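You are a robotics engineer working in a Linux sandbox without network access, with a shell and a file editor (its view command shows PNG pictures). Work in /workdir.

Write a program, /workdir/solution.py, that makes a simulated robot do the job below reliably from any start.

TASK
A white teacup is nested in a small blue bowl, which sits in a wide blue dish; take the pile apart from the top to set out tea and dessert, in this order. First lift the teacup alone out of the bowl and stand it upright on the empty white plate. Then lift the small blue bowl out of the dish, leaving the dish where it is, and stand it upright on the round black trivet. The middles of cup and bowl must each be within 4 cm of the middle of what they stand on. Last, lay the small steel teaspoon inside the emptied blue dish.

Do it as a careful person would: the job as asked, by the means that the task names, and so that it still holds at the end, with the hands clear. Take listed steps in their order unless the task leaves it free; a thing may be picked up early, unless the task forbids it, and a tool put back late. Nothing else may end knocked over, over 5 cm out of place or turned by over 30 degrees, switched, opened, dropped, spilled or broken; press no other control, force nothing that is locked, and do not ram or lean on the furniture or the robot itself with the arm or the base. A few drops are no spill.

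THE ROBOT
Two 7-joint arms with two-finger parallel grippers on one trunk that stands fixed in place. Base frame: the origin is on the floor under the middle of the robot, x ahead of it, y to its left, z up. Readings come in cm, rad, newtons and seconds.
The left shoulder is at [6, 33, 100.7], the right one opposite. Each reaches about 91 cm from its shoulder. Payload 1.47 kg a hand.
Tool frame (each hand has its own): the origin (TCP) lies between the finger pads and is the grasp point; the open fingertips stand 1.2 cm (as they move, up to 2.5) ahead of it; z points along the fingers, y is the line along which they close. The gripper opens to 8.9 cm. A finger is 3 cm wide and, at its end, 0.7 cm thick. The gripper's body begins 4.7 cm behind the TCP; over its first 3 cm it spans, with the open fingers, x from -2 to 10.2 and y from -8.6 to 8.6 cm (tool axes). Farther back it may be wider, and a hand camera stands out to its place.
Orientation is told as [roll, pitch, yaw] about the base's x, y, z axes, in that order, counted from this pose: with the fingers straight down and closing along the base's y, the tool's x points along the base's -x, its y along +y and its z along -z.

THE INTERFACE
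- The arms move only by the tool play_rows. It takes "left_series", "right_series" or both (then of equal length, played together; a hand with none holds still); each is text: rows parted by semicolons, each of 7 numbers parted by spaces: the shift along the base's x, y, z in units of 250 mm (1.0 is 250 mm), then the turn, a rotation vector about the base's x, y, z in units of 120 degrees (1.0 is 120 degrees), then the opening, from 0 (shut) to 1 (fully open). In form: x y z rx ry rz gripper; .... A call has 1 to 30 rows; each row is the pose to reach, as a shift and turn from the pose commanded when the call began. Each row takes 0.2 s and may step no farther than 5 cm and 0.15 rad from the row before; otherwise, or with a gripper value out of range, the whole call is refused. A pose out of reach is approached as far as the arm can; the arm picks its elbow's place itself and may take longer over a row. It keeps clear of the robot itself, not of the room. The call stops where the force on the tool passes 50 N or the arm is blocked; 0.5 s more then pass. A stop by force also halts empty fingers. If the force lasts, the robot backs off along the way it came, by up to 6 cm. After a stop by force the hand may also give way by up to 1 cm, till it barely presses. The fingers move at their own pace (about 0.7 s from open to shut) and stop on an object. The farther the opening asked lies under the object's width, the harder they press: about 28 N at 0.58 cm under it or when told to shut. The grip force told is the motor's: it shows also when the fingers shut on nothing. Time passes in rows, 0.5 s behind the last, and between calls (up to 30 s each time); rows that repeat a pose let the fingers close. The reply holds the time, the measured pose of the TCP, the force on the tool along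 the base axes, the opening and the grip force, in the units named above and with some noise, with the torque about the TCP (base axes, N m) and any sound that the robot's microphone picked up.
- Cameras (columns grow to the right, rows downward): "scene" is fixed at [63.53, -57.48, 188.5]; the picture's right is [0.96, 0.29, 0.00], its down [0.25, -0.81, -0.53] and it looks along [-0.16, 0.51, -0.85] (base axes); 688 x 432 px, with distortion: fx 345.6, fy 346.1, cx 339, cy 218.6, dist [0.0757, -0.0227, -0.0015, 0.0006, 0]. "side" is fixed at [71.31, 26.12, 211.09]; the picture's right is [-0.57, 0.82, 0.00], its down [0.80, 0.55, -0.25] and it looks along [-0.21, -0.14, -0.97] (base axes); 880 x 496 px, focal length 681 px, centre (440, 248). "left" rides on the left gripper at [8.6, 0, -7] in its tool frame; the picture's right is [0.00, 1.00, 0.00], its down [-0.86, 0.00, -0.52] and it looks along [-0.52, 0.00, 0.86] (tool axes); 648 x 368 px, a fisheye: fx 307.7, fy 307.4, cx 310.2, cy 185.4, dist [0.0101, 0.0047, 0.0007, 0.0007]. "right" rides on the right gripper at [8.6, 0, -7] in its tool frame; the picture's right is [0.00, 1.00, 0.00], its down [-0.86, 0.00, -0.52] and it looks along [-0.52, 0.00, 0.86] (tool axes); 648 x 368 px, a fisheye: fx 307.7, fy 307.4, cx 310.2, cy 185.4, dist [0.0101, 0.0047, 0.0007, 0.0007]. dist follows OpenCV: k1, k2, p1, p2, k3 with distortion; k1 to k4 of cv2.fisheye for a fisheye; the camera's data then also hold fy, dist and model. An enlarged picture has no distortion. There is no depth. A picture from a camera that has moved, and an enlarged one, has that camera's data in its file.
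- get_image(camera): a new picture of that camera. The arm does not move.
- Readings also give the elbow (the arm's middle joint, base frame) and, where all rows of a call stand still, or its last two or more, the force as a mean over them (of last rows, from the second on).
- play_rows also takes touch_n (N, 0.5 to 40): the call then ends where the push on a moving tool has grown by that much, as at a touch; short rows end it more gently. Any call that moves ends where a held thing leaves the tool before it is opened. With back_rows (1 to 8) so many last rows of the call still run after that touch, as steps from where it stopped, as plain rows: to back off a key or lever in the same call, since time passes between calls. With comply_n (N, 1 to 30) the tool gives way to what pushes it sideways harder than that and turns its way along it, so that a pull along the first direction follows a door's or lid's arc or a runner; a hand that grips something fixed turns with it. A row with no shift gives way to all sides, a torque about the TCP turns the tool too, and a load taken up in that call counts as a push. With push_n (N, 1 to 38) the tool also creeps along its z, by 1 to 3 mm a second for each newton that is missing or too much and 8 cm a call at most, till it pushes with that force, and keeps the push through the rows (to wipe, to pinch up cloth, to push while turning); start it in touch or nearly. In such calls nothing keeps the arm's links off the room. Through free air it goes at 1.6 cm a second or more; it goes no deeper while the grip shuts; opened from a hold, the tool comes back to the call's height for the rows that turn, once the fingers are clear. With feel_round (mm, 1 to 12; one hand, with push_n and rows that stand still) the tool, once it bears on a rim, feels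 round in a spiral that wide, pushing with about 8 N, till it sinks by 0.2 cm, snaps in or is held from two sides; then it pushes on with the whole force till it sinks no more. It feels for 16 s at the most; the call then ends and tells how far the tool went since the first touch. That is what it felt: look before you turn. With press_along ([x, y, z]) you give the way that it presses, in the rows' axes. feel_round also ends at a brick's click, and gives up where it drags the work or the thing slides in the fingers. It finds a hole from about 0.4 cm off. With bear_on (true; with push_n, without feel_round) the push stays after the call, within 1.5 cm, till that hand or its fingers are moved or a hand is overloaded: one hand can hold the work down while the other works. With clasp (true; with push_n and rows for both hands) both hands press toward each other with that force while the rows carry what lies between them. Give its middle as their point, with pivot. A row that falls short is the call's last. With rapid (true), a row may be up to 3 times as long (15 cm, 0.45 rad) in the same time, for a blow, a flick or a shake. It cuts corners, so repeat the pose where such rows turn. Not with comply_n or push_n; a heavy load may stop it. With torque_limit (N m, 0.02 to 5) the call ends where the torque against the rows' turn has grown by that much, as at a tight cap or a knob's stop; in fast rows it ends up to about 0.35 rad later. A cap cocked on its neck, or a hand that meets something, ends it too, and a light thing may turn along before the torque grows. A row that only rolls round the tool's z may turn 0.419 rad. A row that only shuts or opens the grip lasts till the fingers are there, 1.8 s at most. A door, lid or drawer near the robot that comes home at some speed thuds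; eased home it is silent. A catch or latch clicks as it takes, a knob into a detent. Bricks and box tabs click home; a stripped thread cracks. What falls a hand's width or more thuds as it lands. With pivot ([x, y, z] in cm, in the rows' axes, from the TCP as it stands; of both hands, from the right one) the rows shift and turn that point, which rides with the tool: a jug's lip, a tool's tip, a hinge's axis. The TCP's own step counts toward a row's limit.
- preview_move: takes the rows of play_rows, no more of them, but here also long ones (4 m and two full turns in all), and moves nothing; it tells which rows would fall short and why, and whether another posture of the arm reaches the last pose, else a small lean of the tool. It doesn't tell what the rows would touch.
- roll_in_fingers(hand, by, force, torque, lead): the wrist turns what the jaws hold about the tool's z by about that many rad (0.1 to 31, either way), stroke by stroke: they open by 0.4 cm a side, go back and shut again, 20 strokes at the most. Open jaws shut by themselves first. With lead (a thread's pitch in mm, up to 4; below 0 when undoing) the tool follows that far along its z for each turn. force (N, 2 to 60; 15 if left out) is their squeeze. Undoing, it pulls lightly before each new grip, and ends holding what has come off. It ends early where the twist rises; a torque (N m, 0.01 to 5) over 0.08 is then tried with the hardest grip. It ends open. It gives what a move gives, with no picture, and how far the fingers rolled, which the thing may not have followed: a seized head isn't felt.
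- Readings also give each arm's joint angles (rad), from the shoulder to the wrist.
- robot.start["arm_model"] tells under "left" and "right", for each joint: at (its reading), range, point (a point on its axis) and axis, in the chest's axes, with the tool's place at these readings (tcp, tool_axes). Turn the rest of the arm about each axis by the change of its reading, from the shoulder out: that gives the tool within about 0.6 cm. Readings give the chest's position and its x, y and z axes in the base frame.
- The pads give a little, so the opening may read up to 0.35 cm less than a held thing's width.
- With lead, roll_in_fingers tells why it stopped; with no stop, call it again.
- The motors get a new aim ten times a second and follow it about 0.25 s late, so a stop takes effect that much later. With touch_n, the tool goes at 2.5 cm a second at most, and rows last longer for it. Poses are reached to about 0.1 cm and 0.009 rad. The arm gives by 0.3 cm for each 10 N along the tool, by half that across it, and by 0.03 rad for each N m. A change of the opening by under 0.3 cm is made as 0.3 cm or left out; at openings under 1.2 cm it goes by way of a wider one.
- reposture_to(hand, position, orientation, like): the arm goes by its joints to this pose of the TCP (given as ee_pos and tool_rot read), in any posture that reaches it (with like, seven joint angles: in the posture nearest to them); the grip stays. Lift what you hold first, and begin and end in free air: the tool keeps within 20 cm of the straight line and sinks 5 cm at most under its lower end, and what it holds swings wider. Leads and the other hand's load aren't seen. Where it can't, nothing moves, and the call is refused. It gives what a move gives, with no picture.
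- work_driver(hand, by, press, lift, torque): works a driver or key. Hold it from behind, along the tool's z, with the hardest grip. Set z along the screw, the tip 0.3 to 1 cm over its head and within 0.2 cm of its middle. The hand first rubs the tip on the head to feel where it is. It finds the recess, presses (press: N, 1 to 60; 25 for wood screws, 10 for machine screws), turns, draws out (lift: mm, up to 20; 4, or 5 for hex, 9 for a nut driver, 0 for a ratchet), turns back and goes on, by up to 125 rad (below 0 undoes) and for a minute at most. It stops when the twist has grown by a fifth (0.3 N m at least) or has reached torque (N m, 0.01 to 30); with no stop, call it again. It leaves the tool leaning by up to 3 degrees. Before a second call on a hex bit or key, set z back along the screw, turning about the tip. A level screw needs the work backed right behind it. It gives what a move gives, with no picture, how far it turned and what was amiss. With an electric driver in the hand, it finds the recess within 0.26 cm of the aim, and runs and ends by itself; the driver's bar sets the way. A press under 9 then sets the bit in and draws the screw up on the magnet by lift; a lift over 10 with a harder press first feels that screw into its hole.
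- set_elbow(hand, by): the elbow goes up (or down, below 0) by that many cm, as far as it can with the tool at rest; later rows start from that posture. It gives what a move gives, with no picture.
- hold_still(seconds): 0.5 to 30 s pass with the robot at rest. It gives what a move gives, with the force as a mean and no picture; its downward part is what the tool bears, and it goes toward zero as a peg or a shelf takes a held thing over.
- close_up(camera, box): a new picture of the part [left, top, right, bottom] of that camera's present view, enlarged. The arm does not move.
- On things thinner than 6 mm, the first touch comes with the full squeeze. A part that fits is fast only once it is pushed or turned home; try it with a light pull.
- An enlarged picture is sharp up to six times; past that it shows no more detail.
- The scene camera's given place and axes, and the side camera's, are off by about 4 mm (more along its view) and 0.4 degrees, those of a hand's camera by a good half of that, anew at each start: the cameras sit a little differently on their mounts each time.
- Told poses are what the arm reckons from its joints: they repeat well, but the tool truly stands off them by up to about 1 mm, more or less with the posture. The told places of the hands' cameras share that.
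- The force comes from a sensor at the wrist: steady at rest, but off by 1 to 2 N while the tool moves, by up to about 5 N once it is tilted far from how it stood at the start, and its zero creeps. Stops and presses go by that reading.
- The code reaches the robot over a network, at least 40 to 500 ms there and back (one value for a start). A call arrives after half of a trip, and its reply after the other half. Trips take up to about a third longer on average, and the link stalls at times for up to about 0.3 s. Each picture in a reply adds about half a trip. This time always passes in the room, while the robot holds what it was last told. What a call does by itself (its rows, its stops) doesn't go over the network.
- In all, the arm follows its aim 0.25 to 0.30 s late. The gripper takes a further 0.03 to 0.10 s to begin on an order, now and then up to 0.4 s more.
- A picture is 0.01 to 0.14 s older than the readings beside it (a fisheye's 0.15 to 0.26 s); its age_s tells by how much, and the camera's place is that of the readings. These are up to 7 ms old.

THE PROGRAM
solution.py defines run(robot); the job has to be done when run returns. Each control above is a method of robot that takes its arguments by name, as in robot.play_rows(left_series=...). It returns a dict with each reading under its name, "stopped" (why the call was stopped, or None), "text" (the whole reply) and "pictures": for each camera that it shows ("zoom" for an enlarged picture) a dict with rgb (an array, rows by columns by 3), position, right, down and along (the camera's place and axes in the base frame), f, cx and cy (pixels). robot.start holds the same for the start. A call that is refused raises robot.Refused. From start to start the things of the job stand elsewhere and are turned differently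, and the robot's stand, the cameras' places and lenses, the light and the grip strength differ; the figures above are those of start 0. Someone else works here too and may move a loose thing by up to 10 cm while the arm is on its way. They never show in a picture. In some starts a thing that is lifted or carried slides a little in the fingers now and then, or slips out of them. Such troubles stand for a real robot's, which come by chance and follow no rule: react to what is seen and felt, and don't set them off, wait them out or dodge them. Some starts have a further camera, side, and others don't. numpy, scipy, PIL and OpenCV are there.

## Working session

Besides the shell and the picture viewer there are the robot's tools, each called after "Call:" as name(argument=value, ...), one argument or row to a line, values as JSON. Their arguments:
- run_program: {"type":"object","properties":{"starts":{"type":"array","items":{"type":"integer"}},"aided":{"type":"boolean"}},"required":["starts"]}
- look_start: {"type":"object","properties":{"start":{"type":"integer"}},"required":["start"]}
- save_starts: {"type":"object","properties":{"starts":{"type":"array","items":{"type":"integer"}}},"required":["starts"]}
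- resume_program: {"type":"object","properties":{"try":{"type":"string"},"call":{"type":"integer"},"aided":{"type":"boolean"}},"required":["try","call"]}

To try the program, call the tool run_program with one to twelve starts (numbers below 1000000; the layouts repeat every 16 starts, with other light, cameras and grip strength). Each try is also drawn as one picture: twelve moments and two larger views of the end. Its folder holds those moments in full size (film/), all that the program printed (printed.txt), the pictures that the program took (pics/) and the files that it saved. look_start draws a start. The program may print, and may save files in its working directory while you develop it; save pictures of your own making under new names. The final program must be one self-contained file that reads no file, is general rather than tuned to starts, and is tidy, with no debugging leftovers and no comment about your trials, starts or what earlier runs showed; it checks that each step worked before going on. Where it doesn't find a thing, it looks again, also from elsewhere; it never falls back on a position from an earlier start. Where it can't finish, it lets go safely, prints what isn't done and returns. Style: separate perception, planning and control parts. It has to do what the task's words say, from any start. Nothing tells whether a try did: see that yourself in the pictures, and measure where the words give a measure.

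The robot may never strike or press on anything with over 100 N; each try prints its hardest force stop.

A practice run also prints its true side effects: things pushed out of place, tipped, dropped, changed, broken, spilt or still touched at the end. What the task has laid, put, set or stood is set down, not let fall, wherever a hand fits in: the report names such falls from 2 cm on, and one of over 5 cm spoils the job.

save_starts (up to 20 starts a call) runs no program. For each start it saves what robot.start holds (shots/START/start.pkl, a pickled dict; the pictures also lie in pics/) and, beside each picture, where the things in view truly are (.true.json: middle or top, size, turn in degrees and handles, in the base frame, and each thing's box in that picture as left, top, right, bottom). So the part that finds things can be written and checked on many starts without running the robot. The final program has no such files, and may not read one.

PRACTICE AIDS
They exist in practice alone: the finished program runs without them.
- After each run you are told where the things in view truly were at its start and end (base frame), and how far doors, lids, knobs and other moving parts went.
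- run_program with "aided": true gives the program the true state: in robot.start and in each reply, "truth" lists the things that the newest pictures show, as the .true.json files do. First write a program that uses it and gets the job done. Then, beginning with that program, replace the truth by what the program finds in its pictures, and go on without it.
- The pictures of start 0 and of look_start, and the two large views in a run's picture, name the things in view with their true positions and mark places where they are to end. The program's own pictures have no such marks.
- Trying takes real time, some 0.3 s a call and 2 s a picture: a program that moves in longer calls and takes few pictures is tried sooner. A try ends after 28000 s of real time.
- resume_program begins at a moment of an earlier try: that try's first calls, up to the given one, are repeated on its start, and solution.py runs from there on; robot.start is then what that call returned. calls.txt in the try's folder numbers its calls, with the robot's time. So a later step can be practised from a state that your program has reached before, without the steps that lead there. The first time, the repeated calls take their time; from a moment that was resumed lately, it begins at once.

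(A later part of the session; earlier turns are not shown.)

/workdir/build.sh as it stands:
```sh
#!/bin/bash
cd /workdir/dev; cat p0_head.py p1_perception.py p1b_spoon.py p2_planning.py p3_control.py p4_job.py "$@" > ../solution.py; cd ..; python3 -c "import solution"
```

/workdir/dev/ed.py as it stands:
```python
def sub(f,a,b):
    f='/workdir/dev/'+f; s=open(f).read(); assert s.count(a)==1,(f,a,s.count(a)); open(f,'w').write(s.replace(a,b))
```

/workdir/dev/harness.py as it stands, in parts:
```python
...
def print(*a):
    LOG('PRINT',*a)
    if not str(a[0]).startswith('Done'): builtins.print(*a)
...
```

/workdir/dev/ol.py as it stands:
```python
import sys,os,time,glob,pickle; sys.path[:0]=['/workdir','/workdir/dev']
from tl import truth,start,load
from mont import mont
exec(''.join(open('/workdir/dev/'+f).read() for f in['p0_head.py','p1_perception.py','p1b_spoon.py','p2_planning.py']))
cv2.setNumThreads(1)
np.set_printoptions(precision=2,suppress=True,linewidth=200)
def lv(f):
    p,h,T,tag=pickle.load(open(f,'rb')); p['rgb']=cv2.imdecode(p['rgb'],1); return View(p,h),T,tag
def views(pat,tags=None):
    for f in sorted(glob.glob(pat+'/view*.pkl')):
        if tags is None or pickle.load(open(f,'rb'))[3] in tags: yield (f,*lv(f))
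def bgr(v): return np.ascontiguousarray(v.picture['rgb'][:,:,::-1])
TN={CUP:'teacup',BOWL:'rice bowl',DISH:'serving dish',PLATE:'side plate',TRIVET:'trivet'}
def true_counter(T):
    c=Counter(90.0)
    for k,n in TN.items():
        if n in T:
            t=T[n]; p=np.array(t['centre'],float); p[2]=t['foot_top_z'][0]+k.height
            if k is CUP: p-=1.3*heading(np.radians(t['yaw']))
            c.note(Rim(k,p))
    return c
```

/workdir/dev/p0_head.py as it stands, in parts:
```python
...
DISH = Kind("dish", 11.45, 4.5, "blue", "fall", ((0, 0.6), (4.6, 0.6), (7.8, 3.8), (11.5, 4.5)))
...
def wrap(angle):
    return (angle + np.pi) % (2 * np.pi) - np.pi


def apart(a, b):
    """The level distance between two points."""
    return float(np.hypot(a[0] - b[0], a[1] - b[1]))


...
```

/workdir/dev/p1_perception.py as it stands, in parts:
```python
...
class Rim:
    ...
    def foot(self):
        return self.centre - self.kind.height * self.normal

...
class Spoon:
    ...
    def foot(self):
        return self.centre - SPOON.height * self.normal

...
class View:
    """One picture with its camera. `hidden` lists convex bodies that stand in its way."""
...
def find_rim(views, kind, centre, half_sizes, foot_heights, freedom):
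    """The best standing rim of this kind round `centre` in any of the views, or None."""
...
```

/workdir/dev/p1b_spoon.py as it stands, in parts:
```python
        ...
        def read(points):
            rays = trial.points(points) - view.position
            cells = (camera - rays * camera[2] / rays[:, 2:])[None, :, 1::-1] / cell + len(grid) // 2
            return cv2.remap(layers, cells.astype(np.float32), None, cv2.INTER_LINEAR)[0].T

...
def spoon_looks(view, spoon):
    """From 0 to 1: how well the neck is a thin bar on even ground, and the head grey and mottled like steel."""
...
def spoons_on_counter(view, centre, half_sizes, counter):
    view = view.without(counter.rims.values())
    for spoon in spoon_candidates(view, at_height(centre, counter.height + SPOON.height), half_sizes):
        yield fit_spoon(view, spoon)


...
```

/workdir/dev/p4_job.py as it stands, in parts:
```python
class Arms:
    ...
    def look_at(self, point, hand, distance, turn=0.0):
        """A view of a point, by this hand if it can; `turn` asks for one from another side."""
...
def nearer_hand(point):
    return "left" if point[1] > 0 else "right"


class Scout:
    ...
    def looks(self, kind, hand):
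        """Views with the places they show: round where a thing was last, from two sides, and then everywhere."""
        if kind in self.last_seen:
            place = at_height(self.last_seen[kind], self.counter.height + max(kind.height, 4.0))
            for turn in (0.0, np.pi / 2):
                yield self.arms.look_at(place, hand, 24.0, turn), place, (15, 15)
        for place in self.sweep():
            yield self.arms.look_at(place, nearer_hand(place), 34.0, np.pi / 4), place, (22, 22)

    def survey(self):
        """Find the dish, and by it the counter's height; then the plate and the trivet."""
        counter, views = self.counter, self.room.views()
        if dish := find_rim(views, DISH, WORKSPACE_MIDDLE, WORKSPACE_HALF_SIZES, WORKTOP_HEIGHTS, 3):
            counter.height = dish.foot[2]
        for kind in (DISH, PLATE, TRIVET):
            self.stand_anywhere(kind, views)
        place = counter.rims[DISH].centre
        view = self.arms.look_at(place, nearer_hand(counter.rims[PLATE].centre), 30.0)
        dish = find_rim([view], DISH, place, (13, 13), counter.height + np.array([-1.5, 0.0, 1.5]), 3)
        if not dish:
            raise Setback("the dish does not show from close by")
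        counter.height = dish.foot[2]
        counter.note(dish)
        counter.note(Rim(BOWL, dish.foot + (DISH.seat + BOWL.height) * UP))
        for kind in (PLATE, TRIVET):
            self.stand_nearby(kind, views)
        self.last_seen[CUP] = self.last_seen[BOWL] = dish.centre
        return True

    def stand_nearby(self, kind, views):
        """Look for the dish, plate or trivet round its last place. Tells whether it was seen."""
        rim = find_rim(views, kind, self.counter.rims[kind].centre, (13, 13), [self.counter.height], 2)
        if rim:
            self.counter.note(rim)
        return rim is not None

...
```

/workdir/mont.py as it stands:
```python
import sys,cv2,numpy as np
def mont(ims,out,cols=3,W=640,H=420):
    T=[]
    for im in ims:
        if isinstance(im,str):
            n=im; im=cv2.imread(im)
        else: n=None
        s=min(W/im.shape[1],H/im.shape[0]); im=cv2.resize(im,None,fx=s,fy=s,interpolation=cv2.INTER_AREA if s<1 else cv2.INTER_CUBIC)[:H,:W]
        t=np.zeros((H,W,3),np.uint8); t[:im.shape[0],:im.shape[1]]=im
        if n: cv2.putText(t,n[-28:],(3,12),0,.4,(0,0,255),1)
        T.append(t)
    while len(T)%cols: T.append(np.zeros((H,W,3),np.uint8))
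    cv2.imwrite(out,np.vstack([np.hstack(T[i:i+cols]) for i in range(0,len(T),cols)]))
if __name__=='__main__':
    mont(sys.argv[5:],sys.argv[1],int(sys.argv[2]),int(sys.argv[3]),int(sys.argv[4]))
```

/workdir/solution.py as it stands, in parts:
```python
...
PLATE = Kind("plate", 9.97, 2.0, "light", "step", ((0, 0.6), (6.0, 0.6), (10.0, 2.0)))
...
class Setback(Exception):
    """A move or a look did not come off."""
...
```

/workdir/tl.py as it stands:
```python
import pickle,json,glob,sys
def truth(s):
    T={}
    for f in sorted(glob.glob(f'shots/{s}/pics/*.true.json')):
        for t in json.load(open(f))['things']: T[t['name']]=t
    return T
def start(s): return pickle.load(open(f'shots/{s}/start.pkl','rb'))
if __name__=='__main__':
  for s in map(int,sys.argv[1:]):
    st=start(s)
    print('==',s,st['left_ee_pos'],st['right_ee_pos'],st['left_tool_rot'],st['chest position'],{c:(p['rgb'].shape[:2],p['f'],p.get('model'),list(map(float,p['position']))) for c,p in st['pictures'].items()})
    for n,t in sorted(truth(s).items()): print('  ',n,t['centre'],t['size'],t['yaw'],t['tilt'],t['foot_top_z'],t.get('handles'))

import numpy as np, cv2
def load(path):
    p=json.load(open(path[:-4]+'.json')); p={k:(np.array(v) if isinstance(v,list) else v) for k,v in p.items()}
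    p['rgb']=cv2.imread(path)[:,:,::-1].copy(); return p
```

View /workdir/runs/022_start107/film.png

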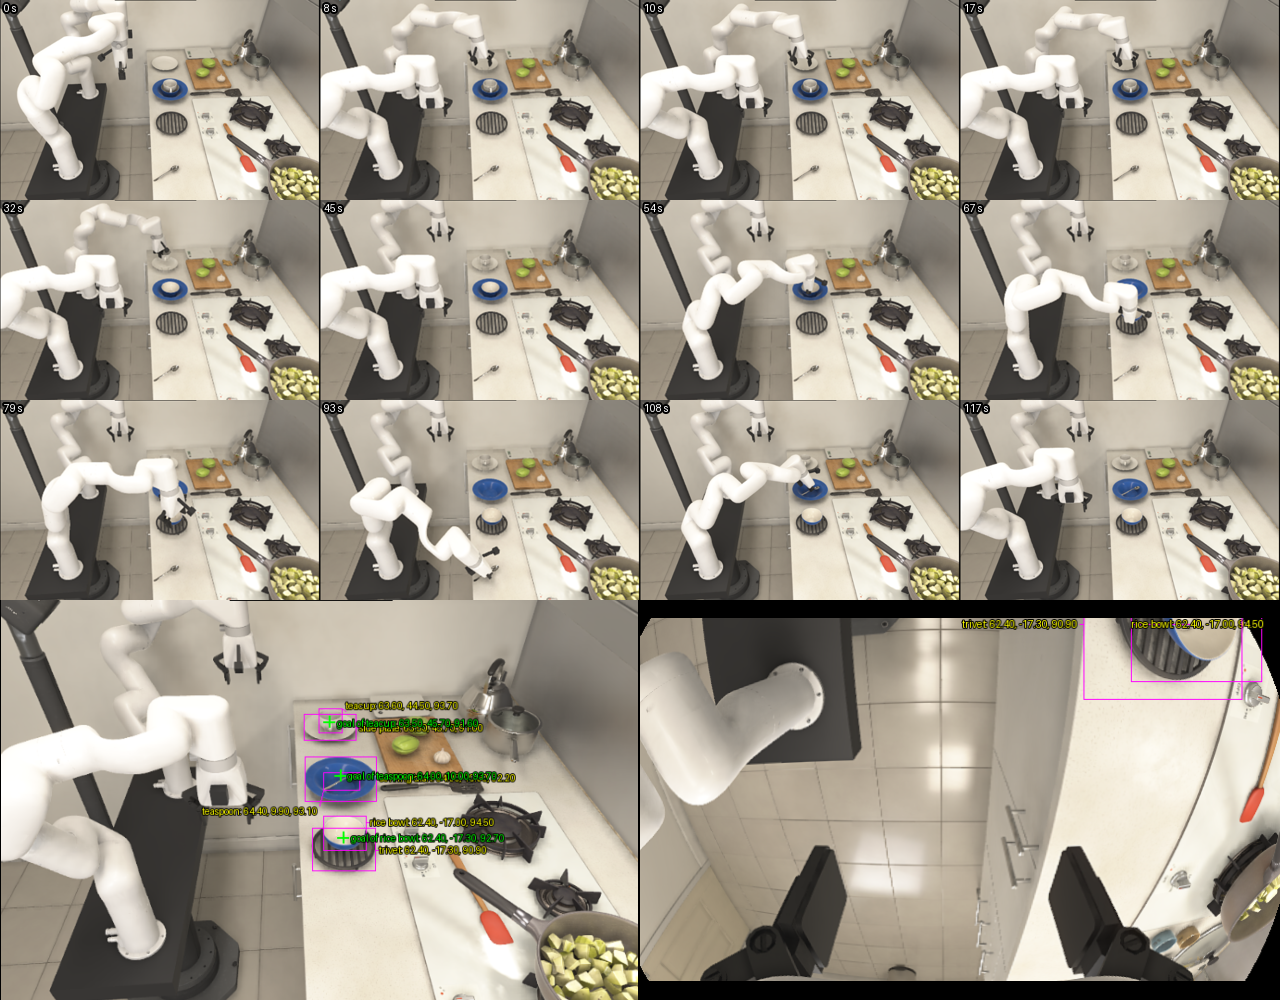

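```bash
cd /workdir/dev && cat tl.py mont.py; cat > t30.py <<'E'
from ol import *
d='/workdir/runs/022_start107/pics/'
def V(n): return View(load(d+n))
for a,b,c in (('001_scene','002_side','008_left'),('009_scene','010_side','013_left'),('014_scene','015_side','018_left'),('019_scene','020_side','023_left')):
    for n in (a,b):
        r=find_rim([V(n)],DISH,np.array([60.,0,0]),(24,78),(82,90,98),3); print(n,r and (r.foot,r.score))
    r=find_rim([V(a),V(b)],DISH,np.array([60.,0,0]),(24,78),(82,90,98),3)
    v=V(c)
    for z in r.foot[2]+np.array([-3,-1.5,0,1.5,3]):
        q=find_rim([v],DISH,r.centre,(13,13),[z],3); print('   ',c,round(z,1),q and (q.foot,q.score))
E
OMP_NUM_THREADS=1 python3 t30.py
```

```text
cat: tl.py: No such file or directory
cat: mont.py: No such file or directory
Traceback (most recent call last):
  File "/workdir/dev/t30.py", line 6, in <module>
    r=find_rim([V(n)],DISH,np.array([60.,0,0]),(24,78),(82,90,98),3); print(n,r and (r.foot,r.score))
                ~^^^
  File "/workdir/dev/t30.py", line 3, in V
    def V(n): return View(load(d+n))
                          ~~~~^^^^^
  File "/workdir/tl.py", line 16, in load
    p=json.load(open(path[:-4]+'.json')); p={k:(np.array(v) if isinstance(v,list) else v) for k,v in p.items()}
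                ~~~~^^^^^^^^^^^^^^^^^^^
FileNotFoundError: [Errno 2] No such file or directory: '/workdir/runs/022_start107/pics/001_s.json'
```

```bash
cd /workdir/dev && cat ../tl.py ../mont.py; sed -i "s/load(d+n)/load(d+n+'.png')/" t30.py; OMP_NUM_THREADS=1 python3 t30.py
```

```text
import pickle,json,glob,sys
def truth(s):
    T={}
    for f in sorted(glob.glob(f'shots/{s}/pics/*.true.json')):
        for t in json.load(open(f))['things']: T[t['name']]=t
    return T
def start(s): return pickle.load(open(f'shots/{s}/start.pkl','rb'))
if __name__=='__main__':
  for s in map(int,sys.argv[1:]):
    st=start(s)
    print('==',s,st['left_ee_pos'],st['right_ee_pos'],st['left_tool_rot'],st['chest position'],{c:(p['rgb'].shape[:2],p['f'],p.get('model'),list(map(float,p['position']))) for c,p in st['pictures'].items()})
    for n,t in sorted(truth(s).items()): print('  ',n,t['centre'],t['size'],t['yaw'],t['tilt'],t['foot_top_z'],t.get('handles'))

import numpy as np, cv2
def load(path):
    p=json.load(open(path[:-4]+'.json')); p={k:(np.array(v) if isinstance(v,list) else v) for k,v in p.items()}
    p['rgb']=cv2.imread(path)[:,:,::-1].copy(); return p
import sys,cv2,numpy as np
def mont(ims,out,cols=3,W=640,H=420):
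    T=[]
    for im in ims:
        if isinstance(im,str):
            n=im; im=cv2.imread(im)
        else: n=None
        s=min(W/im.shape[1],H/im.shape[0]); im=cv2.resize(im,None,fx=s,fy=s,interpolation=cv2.INTER_AREA if s<1 else cv2.INTER_CUBIC)[:H,:W]
        t=np.zeros((H,W,3),np.uint8); t[:im.shape[0],:im.shape[1]]=im
        if n: cv2.putText(t,n[-28:],(3,12),0,.4,(0,0,255),1)
        T.append(t)
    while len(T)%cols: T.append(np.zeros((H,W,3),np.uint8))
    cv2.imwrite(out,np.vstack([np.hstack(T[i:i+cols]) for i in range(0,len(T),cols)]))
if __name__=='__main__':
    mont(sys.argv[5:],sys.argv[1],int(sys.argv[2]),int(sys.argv[3]),int(sys.argv[4]))
001_scene (array([63.96, 11.78, 87.04]), np.float64(1.0))
002_side (array([63.64, 10.18, 88.77]), np.float64(1.0))
    008_left 84.0 None
    008_left 85.5 None
    008_left 87.0 None
    008_left 88.5 None
    008_left 90.0 (array([64.54,  9.91, 90.06]), np.float64(0.9789473684210527))
009_scene (array([63.95, 11.71, 87.11]), np.float64(0.9833333333333333))
010_side (array([63.66, 10.18, 88.9 ]), np.float64(0.9166666666666666))
    013_left 84.1 None
    013_left 85.6 None
    013_left 87.1 None
    013_left 88.6 None
    013_left 90.1 (array([64.56,  9.93, 90.08]), np.float64(0.9791666666666666))
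014_scene (array([63.95, 11.71, 87.11]), np.float64(0.9916666666666667))
015_side (array([63.65, 10.18, 88.84]), np.float64(0.9083333333333333))
    018_left 84.1 None
    018_left 85.6 None
    018_left 87.1 None
    018_left 88.6 None
    018_left 90.1 (array([64.56,  9.92, 90.05]), np.float64(0.9791666666666666))
019_scene (array([63.93, 11.59, 87.24]), np.float64(1.0))
020_side (array([63.66, 10.18, 88.87]), np.float64(0.9166666666666666))
    023_left 84.2 None
    023_left 85.7 None
    023_left 87.2 None
    023_left 88.7 (array([64.54,  9.89, 90.09]), np.float64(0.9791666666666666))
    023_left 90.2 (array([64.54,  9.89, 90.09]), np.float64(0.9791666666666666))
```

View /workdir/runs/022_start107/pics/008_left.png

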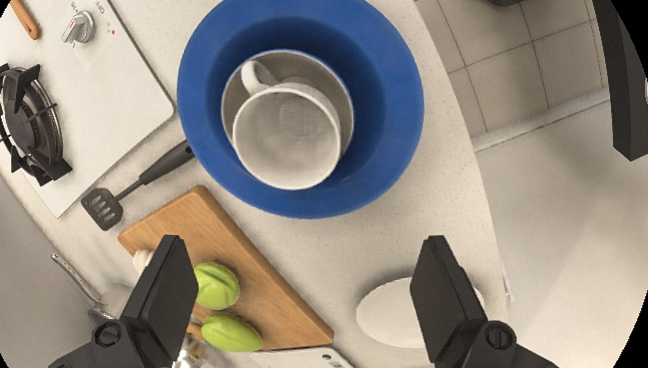

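```bash
cd /workdir/dev && cat > t31.py <<'E'
from ol import *
import re
from multiprocessing import Pool
D={}
for d in glob.glob('/workdir/runs/0*_start*')+glob.glob('/workdir/shots/*'):
    if os.path.exists(d+'/pics/000_scene.png'): D[int(re.findall(r'(\d+)$',d)[0])]=d
def one(s):
    out=[]
    for c in('scene','side'):
        f=D[s]+'/pics/000_%s.png'%c
        if os.path.exists(f):
            r=find_rim([View(load(f))],DISH,np.array([60.,0,0]),(24,78),(82,90,98),3)
            out+=[r.foot[2],r.score] if r else [np.nan,0]
        else: out+=[np.nan,np.nan]
    return [s]+out
with Pool(2) as p: A=np.array(p.map(one,sorted(D)))
print(len(A)); print(np.nanpercentile(A[:,1:],[0,2,10,50,90,98,100],axis=0)); print(A[np.argsort(-np.abs(A[:,1]-90))[:5]]); print(A[(A[:,2]==0)|(A[:,4]==0)])
E
OMP_NUM_THREADS=1 python3 t31.py
```

```text
91
[[87.11  0.8  87.49  0.82]
 [87.38  0.83 87.65  0.83]
 [87.92  0.88 87.99  0.95]
 [88.84  1.   88.92  1.  ]
 [90.13  1.   89.77  1.  ]
 [90.69  1.   90.05  1.  ]
 [91.76  1.   90.24  1.  ]]
[[107.    87.11   1.    88.77   1.  ]
 [ 62.    87.35   1.    89.11   1.  ]
 [ 55.    87.38   1.    88.58   1.  ]
 [ 63.    87.72   1.    87.9    1.  ]
 [ 77.    87.72   1.    89.19   1.  ]]
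[]
```

```bash
cd /workdir/dev && python3 - <<'E'
from ed import sub
sub('p4_job.py','''        place = counter.rims[DISH].centre
        view = self.arms.look_at(place, nearer_hand(counter.rims[PLATE].centre), 30.0)
        dish = find_rim([view], DISH, place, (13, 13), counter.height + np.array([-1.5, 0.0, 1.5]), 3)
        if not dish:
            raise Setback("the dish does not show from close by")
        counter.height = dish.foot[2]
''','''        self.last_seen[DISH] = counter.rims[DISH].centre
        dish = self.dish_from_close_by(nearer_hand(counter.rims[PLATE].centre))
        counter.height = dish.foot[2]
''')
sub('p4_job.py','''    def stand_nearby(self, kind, views):
''','''    def dish_from_close_by(self, hand):
        """The dish at its true height, which the room's cameras tell only roughly."""
        for view, place, half_sizes in self.looks(DISH, hand):
            if dish := find_rim([view], DISH, place, half_sizes, self.counter.height + np.linspace(-6, 6, 9), 3):
                return dish
        raise Setback("the dish does not show from close by")

    def stand_nearby(self, kind, views):
''')
sub('p4_job.py','yield self.arms.look_at(place, hand, 24.0, turn), place, (15, 15)','yield self.arms.look_at(place, hand, 30.0 if kind is DISH else 24.0, turn), place, (15, 15)')
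E
cat > t32.py <<'E'
# the close look at the dish, on the first hand picture of each recorded try, from wrong coarse heights
from ol import *
from multiprocessing import Pool
import re
def one(d):
    fs=[f for f in sorted(glob.glob(d+'/pics/*.png')) if re.search(r'(left|right)\.png',f) and '/000_' not in f]
    if not fs: return None
    r=find_rim([View(load(d+'/pics/000_scene.png'))],DISH,np.array([60.,0,0]),(24,78),(90,),2)
    v=View(load(fs[0])); out=[]
    for h in (85.,87.1,89.3,92.4,95.):
        t=time.process_time(); q=find_rim([v],DISH,r.centre,(15,15),h+np.linspace(-6,6,9),3); t=time.process_time()-t
        out+=[q.foot[2] if q else np.nan]
    return out+[t]
D=[d for d in sorted(glob.glob('/workdir/runs/0*_start*')) if d[14:17] in('011','012','018','019','021','022')]
with Pool(2) as p: A=np.array([a for a in p.map(one,D) if a])
print(len(A),np.isnan(A).sum()); print(np.nanpercentile(A,[0,10,50,90,100],axis=0))
E
OMP_NUM_THREADS=1 python3 t32.py; cd ..; ./build.sh; awk 'length>120' solution.py
```

```text
62 0
[[89.52 89.52 89.52 89.52 89.52  0.16]
 [89.68 89.68 89.68 89.68 89.68  0.18]
 [89.95 89.95 89.95 89.95 89.95  0.2 ]
 [90.21 90.21 90.21 90.21 90.21  0.22]
 [90.4  90.39 90.4  90.4  90.4   0.26]]
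```

```bash
cd /workdir && ./build.sh && awk 'length>120' solution.py; grep -n "dish_from_close_by" solution.py; sed -n '/    def survey/,/    def stand_nearby/p' solution.py; cp solution.py dev/good_v3.py
```

```text
1087:        dish = self.dish_from_close_by(nearer_hand(counter.rims[PLATE].centre))
1096:    def dish_from_close_by(self, hand):
    def survey(self):
        """Find the dish, and by it the counter's height; then the plate and the trivet."""
        counter, views = self.counter, self.room.views()
        if dish := find_rim(views, DISH, WORKSPACE_MIDDLE, WORKSPACE_HALF_SIZES, WORKTOP_HEIGHTS, 3):
            counter.height = dish.foot[2]
        for kind in (DISH, PLATE, TRIVET):
            self.stand_anywhere(kind, views)
        self.last_seen[DISH] = counter.rims[DISH].centre
        dish = self.dish_from_close_by(nearer_hand(counter.rims[PLATE].centre))
        counter.height = dish.foot[2]
        counter.note(dish)
        counter.note(Rim(BOWL, dish.foot + (DISH.seat + BOWL.height) * UP))
        for kind in (PLATE, TRIVET):
            self.stand_nearby(kind, views)
        self.last_seen[CUP] = self.last_seen[BOWL] = dish.centre
        return True

    def dish_from_close_by(self, hand):
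        """The dish at its true height, which the room's cameras tell only roughly."""
        for view, place, half_sizes in self.looks(DISH, hand):
            if dish := find_rim([view], DISH, place, half_sizes, self.counter.height + np.linspace(-6, 6, 9), 3):
                return dish
        raise Setback("the dish does not show from close by")

    def stand_nearby(self, kind, views):
```

Call:
run_program(
  starts=[112,113,114,115,116,117,118,119,120,121,122,123],
)

```text
start 112: the program ran to its end; ended at 115 s after 78 calls; force stops 0; side effects: none; picture: runs/023_start112/film.png
truly, at the start (base frame, cm): teacup middle [54.0, 9.9, 95.1], turned -90.0 degrees; side plate middle [53.8, 51.0, 91.0], turned -48.0 degrees; rice bowl middle [54.0, 9.9, 93.3], turned -90.0 degrees; trivet middle [55.0, -18.9, 90.9], turned -27.0 degrees; teaspoon middle [61.7, -38.1, 90.7], turned -44.0 degrees; serving dish middle [54.0, 10.0, 92.2], turned -90.0 degrees
truly, at the end (base frame, cm): teacup middle [53.3, 49.8, 93.7], turned -94.0 degrees; side plate middle [53.8, 51.0, 91.0], turned -48.0 degrees; rice bowl middle [55.7, -18.3, 94.5], turned -91.0 degrees; trivet middle [55.0, -18.9, 90.9], turned -27.0 degrees; teaspoon middle [54.1, 10.0, 93.1], turned -2.0 degrees; serving dish middle [54.0, 10.0, 92.2], turned -90.0 degrees
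truly, parts that move: left burner knob turns from 0 (shut) to 170 (open) degrees: 0 at the start, 0 to 0 on the way, 0 at the end; middle burner knob turns from 0 (shut) to 170 (open) degrees: 0 at the start, 0 to 0 on the way, 0 at the end; kitchen scale tare button slides from 0 (shut) to 2 (open) mm: -0 at the start, -0 to -0 on the way, -0 at the end; right burner knob turns from 0 (shut) to 170 (open) degrees: 0 at the start, 0 to 0 on the way, 0 at the end
Done: find the crockery
Done: stand the teacup on the plate
Done: stand the small bowl on the trivet
Done: lay the teaspoon in the dish

start 113: the program ran to its end; ended at 116 s after 77 calls; force stops 0; side effects: none; picture: runs/023_start113/film.png
truly, at the start (base frame, cm): teacup middle [64.0, 14.9, 95.1], turned -90.0 degrees; side plate middle [64.2, 59.6, 91.0], turned -30.0 degrees; rice bowl middle [64.0, 14.9, 93.3], turned -90.0 degrees; trivet middle [60.7, -9.3, 90.9], turned -81.0 degrees; teaspoon middle [68.1, -43.7, 90.7], turned -121.0 degrees; serving dish middle [64.0, 15.0, 92.2], turned -90.0 degrees
truly, at the end (base frame, cm): teacup middle [64.4, 58.4, 93.7], turned -96.0 degrees; side plate middle [64.2, 59.6, 91.0], turned -30.0 degrees; rice bowl middle [61.0, -9.7, 94.5], turned -98.0 degrees; trivet middle [60.7, -9.3, 90.9], turned -81.0 degrees; teaspoon middle [63.6, 13.8, 93.0], turned -134.0 degrees; serving dish middle [64.0, 15.0, 92.2], turned -90.0 degrees
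truly, parts that move: left burner knob turns from 0 (shut) to 170 (open) degrees: 0 at the start, 0 to 0 on the way, 0 at the end; middle burner knob turns from 0 (shut) to 170 (open) degrees: 0 at the start, 0 to 0 on the way, 0 at the end; kitchen scale tare button slides from 0 (shut) to 2 (open) mm: -0 at the start, -0 to -0 on the way, -0 at the end; right burner knob turns from 0 (shut) to 170 (open) degrees: 0 at the start, 0 to 0 on the way, 0 at the end
Done: find the crockery
Done: stand the teacup on the plate
Done: stand the small bowl on the trivet
Done: lay the teaspoon in the dish

start 114: the program ran to its end; ended at 114 s after 77 calls; force stops 0; side effects: none; picture: runs/023_start114/film.png
truly, at the start (base frame, cm): teacup middle [59.0, 4.9, 95.1], turned -90.0 degrees; side plate middle [56.8, 53.9, 91.0], turned 53.0 degrees; rice bowl middle [59.0, 4.9, 93.3], turned -90.0 degrees; trivet middle [60.6, -21.6, 90.9], turned -177.0 degrees; teaspoon middle [56.7, -38.6, 90.7], turned -33.0 degrees; serving dish middle [59.0, 5.0, 92.2], turned -90.0 degrees
truly, at the end (base frame, cm): teacup middle [57.3, 52.8, 93.7], turned -94.0 degrees; side plate middle [56.8, 53.9, 91.0], turned 53.0 degrees; rice bowl middle [61.9, -21.6, 94.5], turned -95.0 degrees; trivet middle [60.6, -21.6, 90.9], turned -177.0 degrees; teaspoon middle [59.1, 4.5, 93.1], turned -14.0 degrees; serving dish middle [59.0, 5.0, 92.2], turned -90.0 degrees
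truly, parts that move: left burner knob turns from 0 (shut) to 170 (open) degrees: 0 at the start, 0 to 0 on the way, 0 at the end; middle burner knob turns from 0 (shut) to 170 (open) degrees: 0 at the start, 0 to 0 on the way, 0 at the end; kitchen scale tare button slides from 0 (shut) to 2 (open) mm: -0 at the start, -0 to -0 on the way, -0 at the end; right burner knob turns from 0 (shut) to 170 (open) degrees: 0 at the start, 0 to 0 on the way, 0 at the end; left pan cupboard door turns from 0 (shut) to 108 (open) degrees: 0 at the start, 0 to 0 on the way, 0 at the end
Done: find the crockery
Done: stand the teacup on the plate
Done: stand the small bowl on the trivet
Done: lay the teaspoon in the dish

start 115: the program ran to its end; ended at 181 s after 95 calls; force stops 0; side effects: none; picture: runs/023_start115/film.png
truly, at the start (base frame, cm): teacup middle [59.0, 14.9, 95.1], turned -90.0 degrees; side plate middle [52.7, 44.7, 91.0], turned -178.0 degrees; rice bowl middle [59.0, 14.9, 93.3], turned -90.0 degrees; trivet middle [61.1, -10.5, 90.9], turned -97.0 degrees; teaspoon middle [60.6, -30.2, 90.7], turned 15.0 degrees; serving dish middle [59.0, 15.0, 92.2], turned -90.0 degrees
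truly, at the end (base frame, cm): teacup middle [53.2, 43.3, 93.7], turned -95.0 degrees; side plate middle [52.7, 44.7, 91.0], turned -178.0 degrees; rice bowl middle [60.4, -10.7, 94.5], turned -104.0 degrees; trivet middle [61.1, -10.5, 90.9], turned -97.0 degrees; teaspoon middle [57.5, 14.5, 92.8], turned 31.0 degrees; serving dish middle [59.0, 15.0, 92.2], turned -90.0 degrees
truly, parts that move: left burner knob turns from 0 (shut) to 170 (open) degrees: 0 at the start, 0 to 0 on the way, 0 at the end; middle burner knob turns from 0 (shut) to 170 (open) degrees: 0 at the start, 0 to 0 on the way, 0 at the end; kitchen scale tare button slides from 0 (shut) to 2 (open) mm: -0 at the start, -0 to -0 on the way, -0 at the end; right burner knob turns from 0 (shut) to 170 (open) degrees: 0 at the start, 0 to 0 on the way, 0 at the end
Done: find the crockery
Done: stand the teacup on the plate
Done: stand the small bowl on the trivet
Setback (lay the teaspoon in the dish): it slipped out of the fingers
Done: lay the teaspoon in the dish

start 116: the program ran to its end; ended at 103 s after 74 calls; force stops 0; side effects: none; picture: runs/023_start116/film.png
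truly, at the start (base frame, cm): teacup middle [54.0, 9.9, 95.1], turned -90.0 degrees; side plate middle [54.8, 53.2, 91.0], turned -164.0 degrees; rice bowl middle [54.0, 9.9, 93.3], turned -90.0 degrees; trivet middle [49.8, -25.5, 90.9], turned 1.0 degrees; teaspoon middle [59.9, -42.7, 90.7], turned -42.0 degrees; serving dish middle [54.0, 10.0, 92.2], turned -90.0 degrees
truly, at the end (base frame, cm): teacup middle [54.8, 51.8, 93.7], turned -95.0 degrees; side plate middle [54.8, 53.2, 91.0], turned -164.0 degrees; rice bowl middle [49.7, -25.6, 94.5], turned -93.0 degrees; trivet middle [49.8, -25.5, 90.9], turned 1.0 degrees; teaspoon middle [53.7, 10.0, 93.1], turned -22.0 degrees; serving dish middle [54.0, 10.0, 92.2], turned -90.0 degrees
truly, parts that move: left burner knob turns from 0 (shut) to 170 (open) degrees: 0 at the start, 0 to 0 on the way, 0 at the end; middle burner knob turns from 0 (shut) to 170 (open) degrees: 0 at the start, 0 to 0 on the way, 0 at the end; kitchen scale tare button slides from 0 (shut) to 2 (open) mm: -0 at the start, -0 to -0 on the way, -0 at the end; right burner knob turns from 0 (shut) to 170 (open) degrees: 0 at the start, 0 to 0 on the way, 0 at the end
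Done: find the crockery
Done: stand the teacup on the plate
Done: stand the small bowl on the trivet
Done: lay the teaspoon in the dish

start 117: the program ran to its end; ended at 126 s after 86 calls; force stops 0; side effects: none; picture: runs/023_start117/film.png
truly, at the start (base frame, cm): teacup middle [59.0, 9.9, 95.1], turned -90.0 degrees; side plate middle [55.1, 50.6, 91.0], turned -14.0 degrees; rice bowl middle [59.0, 9.9, 93.3], turned -90.0 degrees; trivet middle [52.9, -16.5, 90.9], turned -9.0 degrees; teaspoon middle [50.4, -42.3, 90.7], turned 159.0 degrees; serving dish middle [59.0, 10.0, 92.2], turned -90.0 degrees
truly, at the end (base frame, cm): teacup middle [55.8, 49.4, 93.7], turned -86.0 degrees; side plate middle [55.1, 50.6, 91.0], turned -14.0 degrees; rice bowl middle [53.7, -17.0, 94.5], turned -90.0 degrees; trivet middle [52.9, -16.5, 90.9], turned -9.0 degrees; teaspoon middle [59.4, 10.2, 93.1], turned 180.0 degrees; serving dish middle [59.0, 10.0, 92.2], turned -90.0 degrees
truly, parts that move: left burner knob turns from 0 (shut) to 170 (open) degrees: 0 at the start, 0 to 0 on the way, 0 at the end; middle burner knob turns from 0 (shut) to 170 (open) degrees: 0 at the start, 0 to 0 on the way, 0 at the end; kitchen scale tare button slides from 0 (shut) to 2 (open) mm: -0 at the start, -0 to -0 on the way, -0 at the end; right burner knob turns from 0 (shut) to 170 (open) degrees: 0 at the start, 0 to 0 on the way, 0 at the end
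Done: find the crockery
Done: stand the teacup on the plate
Done: stand the small bowl on the trivet
Done: lay the teaspoon in the dish

start 118: the program ran to its end; ended at 145 s after 80 calls; force stops 0; side effects: none; picture: runs/023_start118/film.png
truly, at the start (base frame, cm): teacup middle [54.0, 4.9, 95.1], turned -90.0 degrees; side plate middle [51.7, 33.8, 91.0], turned -108.0 degrees; rice bowl middle [54.0, 4.9, 93.3], turned -90.0 degrees; trivet middle [49.3, -20.6, 90.9], turned -178.0 degrees; teaspoon middle [52.1, -39.3, 90.7], turned 128.0 degrees; serving dish middle [54.0, 5.0, 92.2], turned -90.0 degrees
truly, at the end (base frame, cm): teacup middle [52.1, 32.0, 93.7], turned -93.0 degrees; side plate middle [51.7, 33.8, 91.0], turned -108.0 degrees; rice bowl middle [49.5, -21.2, 94.5], turned -91.0 degrees; trivet middle [49.3, -20.6, 90.9], turned -178.0 degrees; teaspoon middle [53.8, 5.1, 93.0], turned 132.0 degrees; serving dish middle [54.0, 5.0, 92.2], turned -90.0 degrees
truly, parts that move: left burner knob turns from 0 (shut) to 170 (open) degrees: 0 at the start, 0 to 0 on the way, 0 at the end; middle burner knob turns from 0 (shut) to 170 (open) degrees: 0 at the start, 0 to 0 on the way, 0 at the end; kitchen scale tare button slides from 0 (shut) to 2 (open) mm: -0 at the start, -0 to -0 on the way, -0 at the end; right burner knob turns from 0 (shut) to 170 (open) degrees: 0 at the start, 0 to 0 on the way, 0 at the end
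Done: find the crockery
Done: stand the teacup on the plate
Done: stand the small bowl on the trivet
Done: lay the teaspoon in the dish

start 119: the program ran to its end; ended at 126 s after 80 calls; force stops 0; side effects: none; picture: runs/023_start119/film.png
truly, at the start (base frame, cm): teacup middle [54.0, 9.9, 95.1], turned -90.0 degrees; side plate middle [54.0, 56.3, 91.0], turned -90.0 degrees; rice bowl middle [54.0, 9.9, 93.3], turned -90.0 degrees; trivet middle [50.1, -22.4, 90.9], turned -68.0 degrees; teaspoon middle [56.8, -46.8, 90.7], turned 94.0 degrees; serving dish middle [54.0, 10.0, 92.2], turned -90.0 degrees
truly, at the end (base frame, cm): teacup middle [53.8, 55.2, 93.7], turned -87.0 degrees; side plate middle [54.0, 56.3, 91.0], turned -90.0 degrees; rice bowl middle [50.5, -22.5, 94.5], turned -86.0 degrees; trivet middle [50.1, -22.4, 90.9], turned -67.0 degrees; teaspoon middle [54.0, 9.9, 93.1], turned 93.0 degrees; serving dish middle [54.0, 10.0, 92.2], turned -90.0 degrees
truly, parts that move: left burner knob turns from 0 (shut) to 170 (open) degrees: 0 at the start, 0 to 0 on the way, 0 at the end; middle burner knob turns from 0 (shut) to 170 (open) degrees: 0 at the start, 0 to 0 on the way, 0 at the end; kitchen scale tare button slides from 0 (shut) to 2 (open) mm: -0 at the start, -0 to -0 on the way, -0 at the end; right burner knob turns from 0 (shut) to 170 (open) degrees: 0 at the start, 0 to 0 on the way, 0 at the end
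Done: find the crockery
Done: stand the teacup on the plate
Done: stand the small bowl on the trivet
Done: lay the teaspoon in the dish

start 120: the program ran to its end; ended at 122 s after 86 calls; force stops 0; side effects: none; picture: runs/023_start120/film.png
truly, at the start (base frame, cm): teacup middle [64.0, 4.9, 95.1], turned -90.0 degrees; side plate middle [66.2, 33.8, 91.0], turned 3.0 degrees; rice bowl middle [64.0, 4.9, 93.3], turned -90.0 degrees; trivet middle [67.8, -27.7, 90.9], turned 21.0 degrees; teaspoon middle [65.6, -49.7, 90.7], turned 73.0 degrees; serving dish middle [64.0, 5.0, 92.2], turned -90.0 degrees
truly, at the end (base frame, cm): teacup middle [66.8, 33.2, 93.7], turned -92.0 degrees; side plate middle [66.2, 33.8, 91.0], turned 3.0 degrees; rice bowl middle [68.6, -27.5, 94.5], turned -94.0 degrees; trivet middle [67.8, -27.7, 90.9], turned 21.0 degrees; teaspoon middle [63.8, 4.8, 93.1], turned 73.0 degrees; serving dish middle [64.0, 5.0, 92.2], turned -90.0 degrees
truly, parts that move: left burner knob turns from 0 (shut) to 170 (open) degrees: 0 at the start, 0 to 0 on the way, 0 at the end; middle burner knob turns from 0 (shut) to 170 (open) degrees: 0 at the start, 0 to 0 on the way, 0 at the end; kitchen scale tare button slides from 0 (shut) to 2 (open) mm: -0 at the start, -0 to -0 on the way, -0 at the end; right burner knob turns from 0 (shut) to 170 (open) degrees: 0 at the start, 0 to 0 on the way, 0 at the end
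Done: find the crockery
Done: stand the teacup on the plate
Done: stand the small bowl on the trivet
Setback (lay the teaspoon in the dish): it is no longer under the hand
Done: lay the teaspoon in the dish

start 121: the program ran to its end; ended at 117 s after 85 calls; force stops 0; side effects: none; picture: runs/023_start121/film.png
truly, at the start (base frame, cm): teacup middle [64.0, 4.9, 95.1], turned -90.0 degrees; side plate middle [61.1, 34.9, 91.0], turned 168.0 degrees; rice bowl middle [64.0, 4.9, 93.3], turned -90.0 degrees; trivet middle [60.6, -20.0, 90.9], turned 174.0 degrees; teaspoon middle [70.1, -37.1, 90.7], turned -160.0 degrees; serving dish middle [64.0, 5.0, 92.2], turned -90.0 degrees
truly, at the end (base frame, cm): teacup middle [61.2, 33.4, 93.7], turned -88.0 degrees; side plate middle [61.1, 34.9, 91.0], turned 168.0 degrees; rice bowl middle [60.4, -19.7, 94.5], turned -91.0 degrees; trivet middle [60.6, -20.0, 90.9], turned 175.0 degrees; teaspoon middle [65.1, 5.3, 93.0], turned -160.0 degrees; serving dish middle [64.0, 5.0, 92.2], turned -90.0 degrees
truly, parts that move: left burner knob turns from 0 (shut) to 170 (open) degrees: 0 at the start, 0 to 0 on the way, 0 at the end; middle burner knob turns from 0 (shut) to 170 (open) degrees: 0 at the start, 0 to 0 on the way, 0 at the end; kitchen scale tare button slides from 0 (shut) to 2 (open) mm: -0 at the start, -0 to -0 on the way, -0 at the end; right burner knob turns from 0 (shut) to 170 (open) degrees: 0 at the start, 0 to 0 on the way, 0 at the end
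Done: find the crockery
Done: stand the teacup on the plate
Done: stand the small bowl on the trivet
Done: lay the teaspoon in the dish

start 122: the program ran to its end; ended at 142 s after 90 calls; force stops 0; side effects: none; picture: runs/023_start122/film.png
truly, at the start (base frame, cm): teacup middle [59.0, 9.9, 95.1], turned -90.0 degrees; side plate middle [54.8, 55.6, 91.0], turned -88.0 degrees; rice bowl middle [59.0, 9.9, 93.3], turned -90.0 degrees; trivet middle [61.1, -15.7, 90.9], turned -14.0 degrees; teaspoon middle [58.6, -48.9, 90.7], turned -139.0 degrees; serving dish middle [59.0, 10.0, 92.2], turned -90.0 degrees
truly, at the end (base frame, cm): teacup middle [54.7, 55.3, 93.7], turned -87.0 degrees; side plate middle [54.8, 55.6, 91.0], turned -88.0 degrees; rice bowl middle [62.2, -15.9, 94.5], turned -88.0 degrees; trivet middle [61.1, -15.7, 90.9], turned -14.0 degrees; teaspoon middle [61.0, 10.1, 92.8], turned -142.0 degrees; serving dish middle [59.0, 10.0, 92.2], turned -90.0 degrees
truly, parts that move: left burner knob turns from 0 (shut) to 170 (open) degrees: 0 at the start, 0 to 0 on the way, 0 at the end; middle burner knob turns from 0 (shut) to 170 (open) degrees: 0 at the start, 0 to 0 on the way, 0 at the end; kitchen scale tare button slides from 0 (shut) to 2 (open) mm: -0 at the start, -0 to -0 on the way, -0 at the end; right burner knob turns from 0 (shut) to 170 (open) degrees: 0 at the start, 0 to 0 on the way, 0 at the end
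Done: find the crockery
Done: stand the teacup on the plate
Done: stand the small bowl on the trivet
Setback (lay the teaspoon in the dish): it is no longer under the hand
Done: lay the teaspoon in the dish

start 123: the program ran to its end; ended at 127 s after 94 calls; force stops 0; side effects: none; picture: runs/023_start123/film.png
truly, at the start (base frame, cm): teacup middle [64.0, 9.9, 95.1], turned -90.0 degrees; side plate middle [63.5, 45.7, 91.0], turned 153.0 degrees; rice bowl middle [64.0, 9.9, 93.3], turned -90.0 degrees; trivet middle [62.4, -17.3, 90.9], turned -93.0 degrees; teaspoon middle [56.7, -49.0, 90.7], turned 28.0 degrees; serving dish middle [64.0, 10.0, 92.2], turned -90.0 degrees
truly, at the end (base frame, cm): teacup middle [64.1, 44.7, 93.7], turned -89.0 degrees; side plate middle [63.5, 45.7, 91.0], turned 153.0 degrees; rice bowl middle [62.7, -17.3, 94.5], turned -90.0 degrees; trivet middle [62.4, -17.3, 90.9], turned -93.0 degrees; teaspoon middle [64.4, 10.3, 93.0], turned 32.0 degrees; serving dish middle [64.0, 10.0, 92.2], turned -90.0 degrees
truly, parts that move: left burner knob turns from 0 (shut) to 170 (open) degrees: 0 at the start, 0 to 0 on the way, 0 at the end; middle burner knob turns from 0 (shut) to 170 (open) degrees: 0 at the start, 0 to 0 on the way, 0 at the end; kitchen scale tare button slides from 0 (shut) to 2 (open) mm: -0 at the start, -0 to -0 on the way, -0 at the end; right burner knob turns from 0 (shut) to 170 (open) degrees: 0 at the start, 0 to 0 on the way, 0 at the end
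Done: find the crockery
Done: stand the teacup on the plate
Done: stand the small bowl on the trivet
Setback (lay the teaspoon in the dish): it is no longer under the hand
Done: lay the teaspoon in the dish
```

```bash
cd /workdir/dev && cat > t33.py <<'E'
# where the spoon lies in each hand picture of a try (offline)
from ol import *
import re
from multiprocessing import Pool
def one(d):
    s=int(re.findall(r'(\d+)$',d)[0]); os.chdir('/workdir'); T=truth(s%16); t=T['teaspoon']; c=np.array(t['centre'],float)
    C=true_counter({k:T[k] for k in('trivet','serving dish','side plate')})
    out=[d[14:]+'  start place %s %d  '%(c[:2],t['yaw'])+' | '.join(l.split('): ')[1] for l in open(d+'/printed.txt').read().splitlines() if l.startswith('Setback'))]
    for f in sorted(glob.glob(d+'/pics/*_right.png'))[4:]:
        v=View(load(f)); sp=[replace(x,score=x.score*spoon_looks(v,x)) for x in spoons_on_counter(v,c,(14,14),C)]; b=max(sp,key=lambda x:x.score)
        if b.score>.42: out.append('    %s %s %4d score %.2f  moved %.1f'%(f[-13:-4],b.centre[:2],np.degrees(wrap(b.angle)),b.score,apart(b.centre,c)))
    return '\n'.join(out)
D=[d for d in sorted(glob.glob('/workdir/runs/'+sys.argv[1])) if 'Setback (lay' in open(d+'/printed.txt').read()]
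with Pool(2) as p: print('\n'.join(p.map(one,D,1)))
E
OMP_NUM_THREADS=1 python3 t33.py '02[23]*'
```

```text
022_start101  start place [ 50.4 -42.3] 160  it slipped out of the fingers
    080_right [ 49.84 -42.23]  160 score 0.70  moved 0.6
    094_right [ 52.11 -41.6 ]  161 score 0.77  moved 1.8
    097_right [ 51.7  -41.37]  161 score 0.71  moved 1.6
022_start102  start place [ 52.1 -39.3] 128  it is no longer under the hand
    071_right [ 52.15 -39.24]  129 score 0.62  moved 0.1
    079_right [ 46.93 -47.88]  127 score 0.72  moved 10.0
    083_right [ 46.95 -47.86]  131 score 0.64  moved 10.0
022_start105  start place [ 70.1 -37.1] -160  it is no longer under the hand
    066_right [ 70.23 -36.49] -159 score 0.80  moved 0.6
    074_right [ 63.25 -33.31] -164 score 0.78  moved 7.8
    078_right [ 63.14 -33.32] -164 score 0.76  moved 7.9
022_start106  start place [ 58.6 -48.9] -139  it is no longer under the hand | it slipped out of the fingers
    062_right [ 58.68 -48.71] -138 score 0.49  moved 0.2
    066_right [ 58.9  -48.87] -139 score 0.87  moved 0.3
    074_right [ 59.59 -42.17] -141 score 0.74  moved 6.8
    078_right [ 59.36 -42.56] -141 score 0.72  moved 6.4
    092_right [ 61.07 -36.06] -138 score 0.66  moved 13.1
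    096_right [ 60.92 -36.44] -138 score 0.72  moved 12.7
023_start115  start place [ 60.6 -30.2] 15  it slipped out of the fingers
    080_right [ 60.58 -30.1 ]   15 score 0.75  moved 0.1
    094_right [ 60.27 -29.77]   16 score 0.76  moved 0.5
    097_right [ 60.17 -29.86]   16 score 0.88  moved 0.5
023_start120  start place [ 65.6 -49.7] 72  it is no longer under the hand
    062_right [ 65.55 -49.61]   73 score 0.64  moved 0.1
    066_right [ 65.61 -49.65]   73 score 0.71  moved 0.1
    070_right [ 64.3  -53.55]   71 score 0.70  moved 4.1
    073_right [ 63.9  -54.84]   73 score 0.67  moved 5.4
    077_right [ 63.72 -54.77]   70 score 0.69  moved 5.4
023_start122  start place [ 58.6 -48.9] -139  it is no longer under the hand
    062_right [ 58.34 -49.56] -140 score 0.61  moved 0.7
    067_right [ 58.59 -48.86] -139 score 0.79  moved 0.0
    071_right [ 39.78 -45.87]  -12 score 0.43  moved 19.1
    075_right [ 60.81 -55.72] -146 score 0.66  moved 7.2
    079_right [ 60.52 -55.7 ] -144 score 0.63  moved 7.1
023_start123  start place [ 56.7 -49. ] 28  it is no longer under the hand
    077_right [ 61.48 -52.84]   37 score 0.52  moved 6.1
    080_right [ 60.99 -52.73]   31 score 0.64  moved 5.7
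    084_right [ 61.31 -52.7 ]   31 score 0.76  moved 5.9
```

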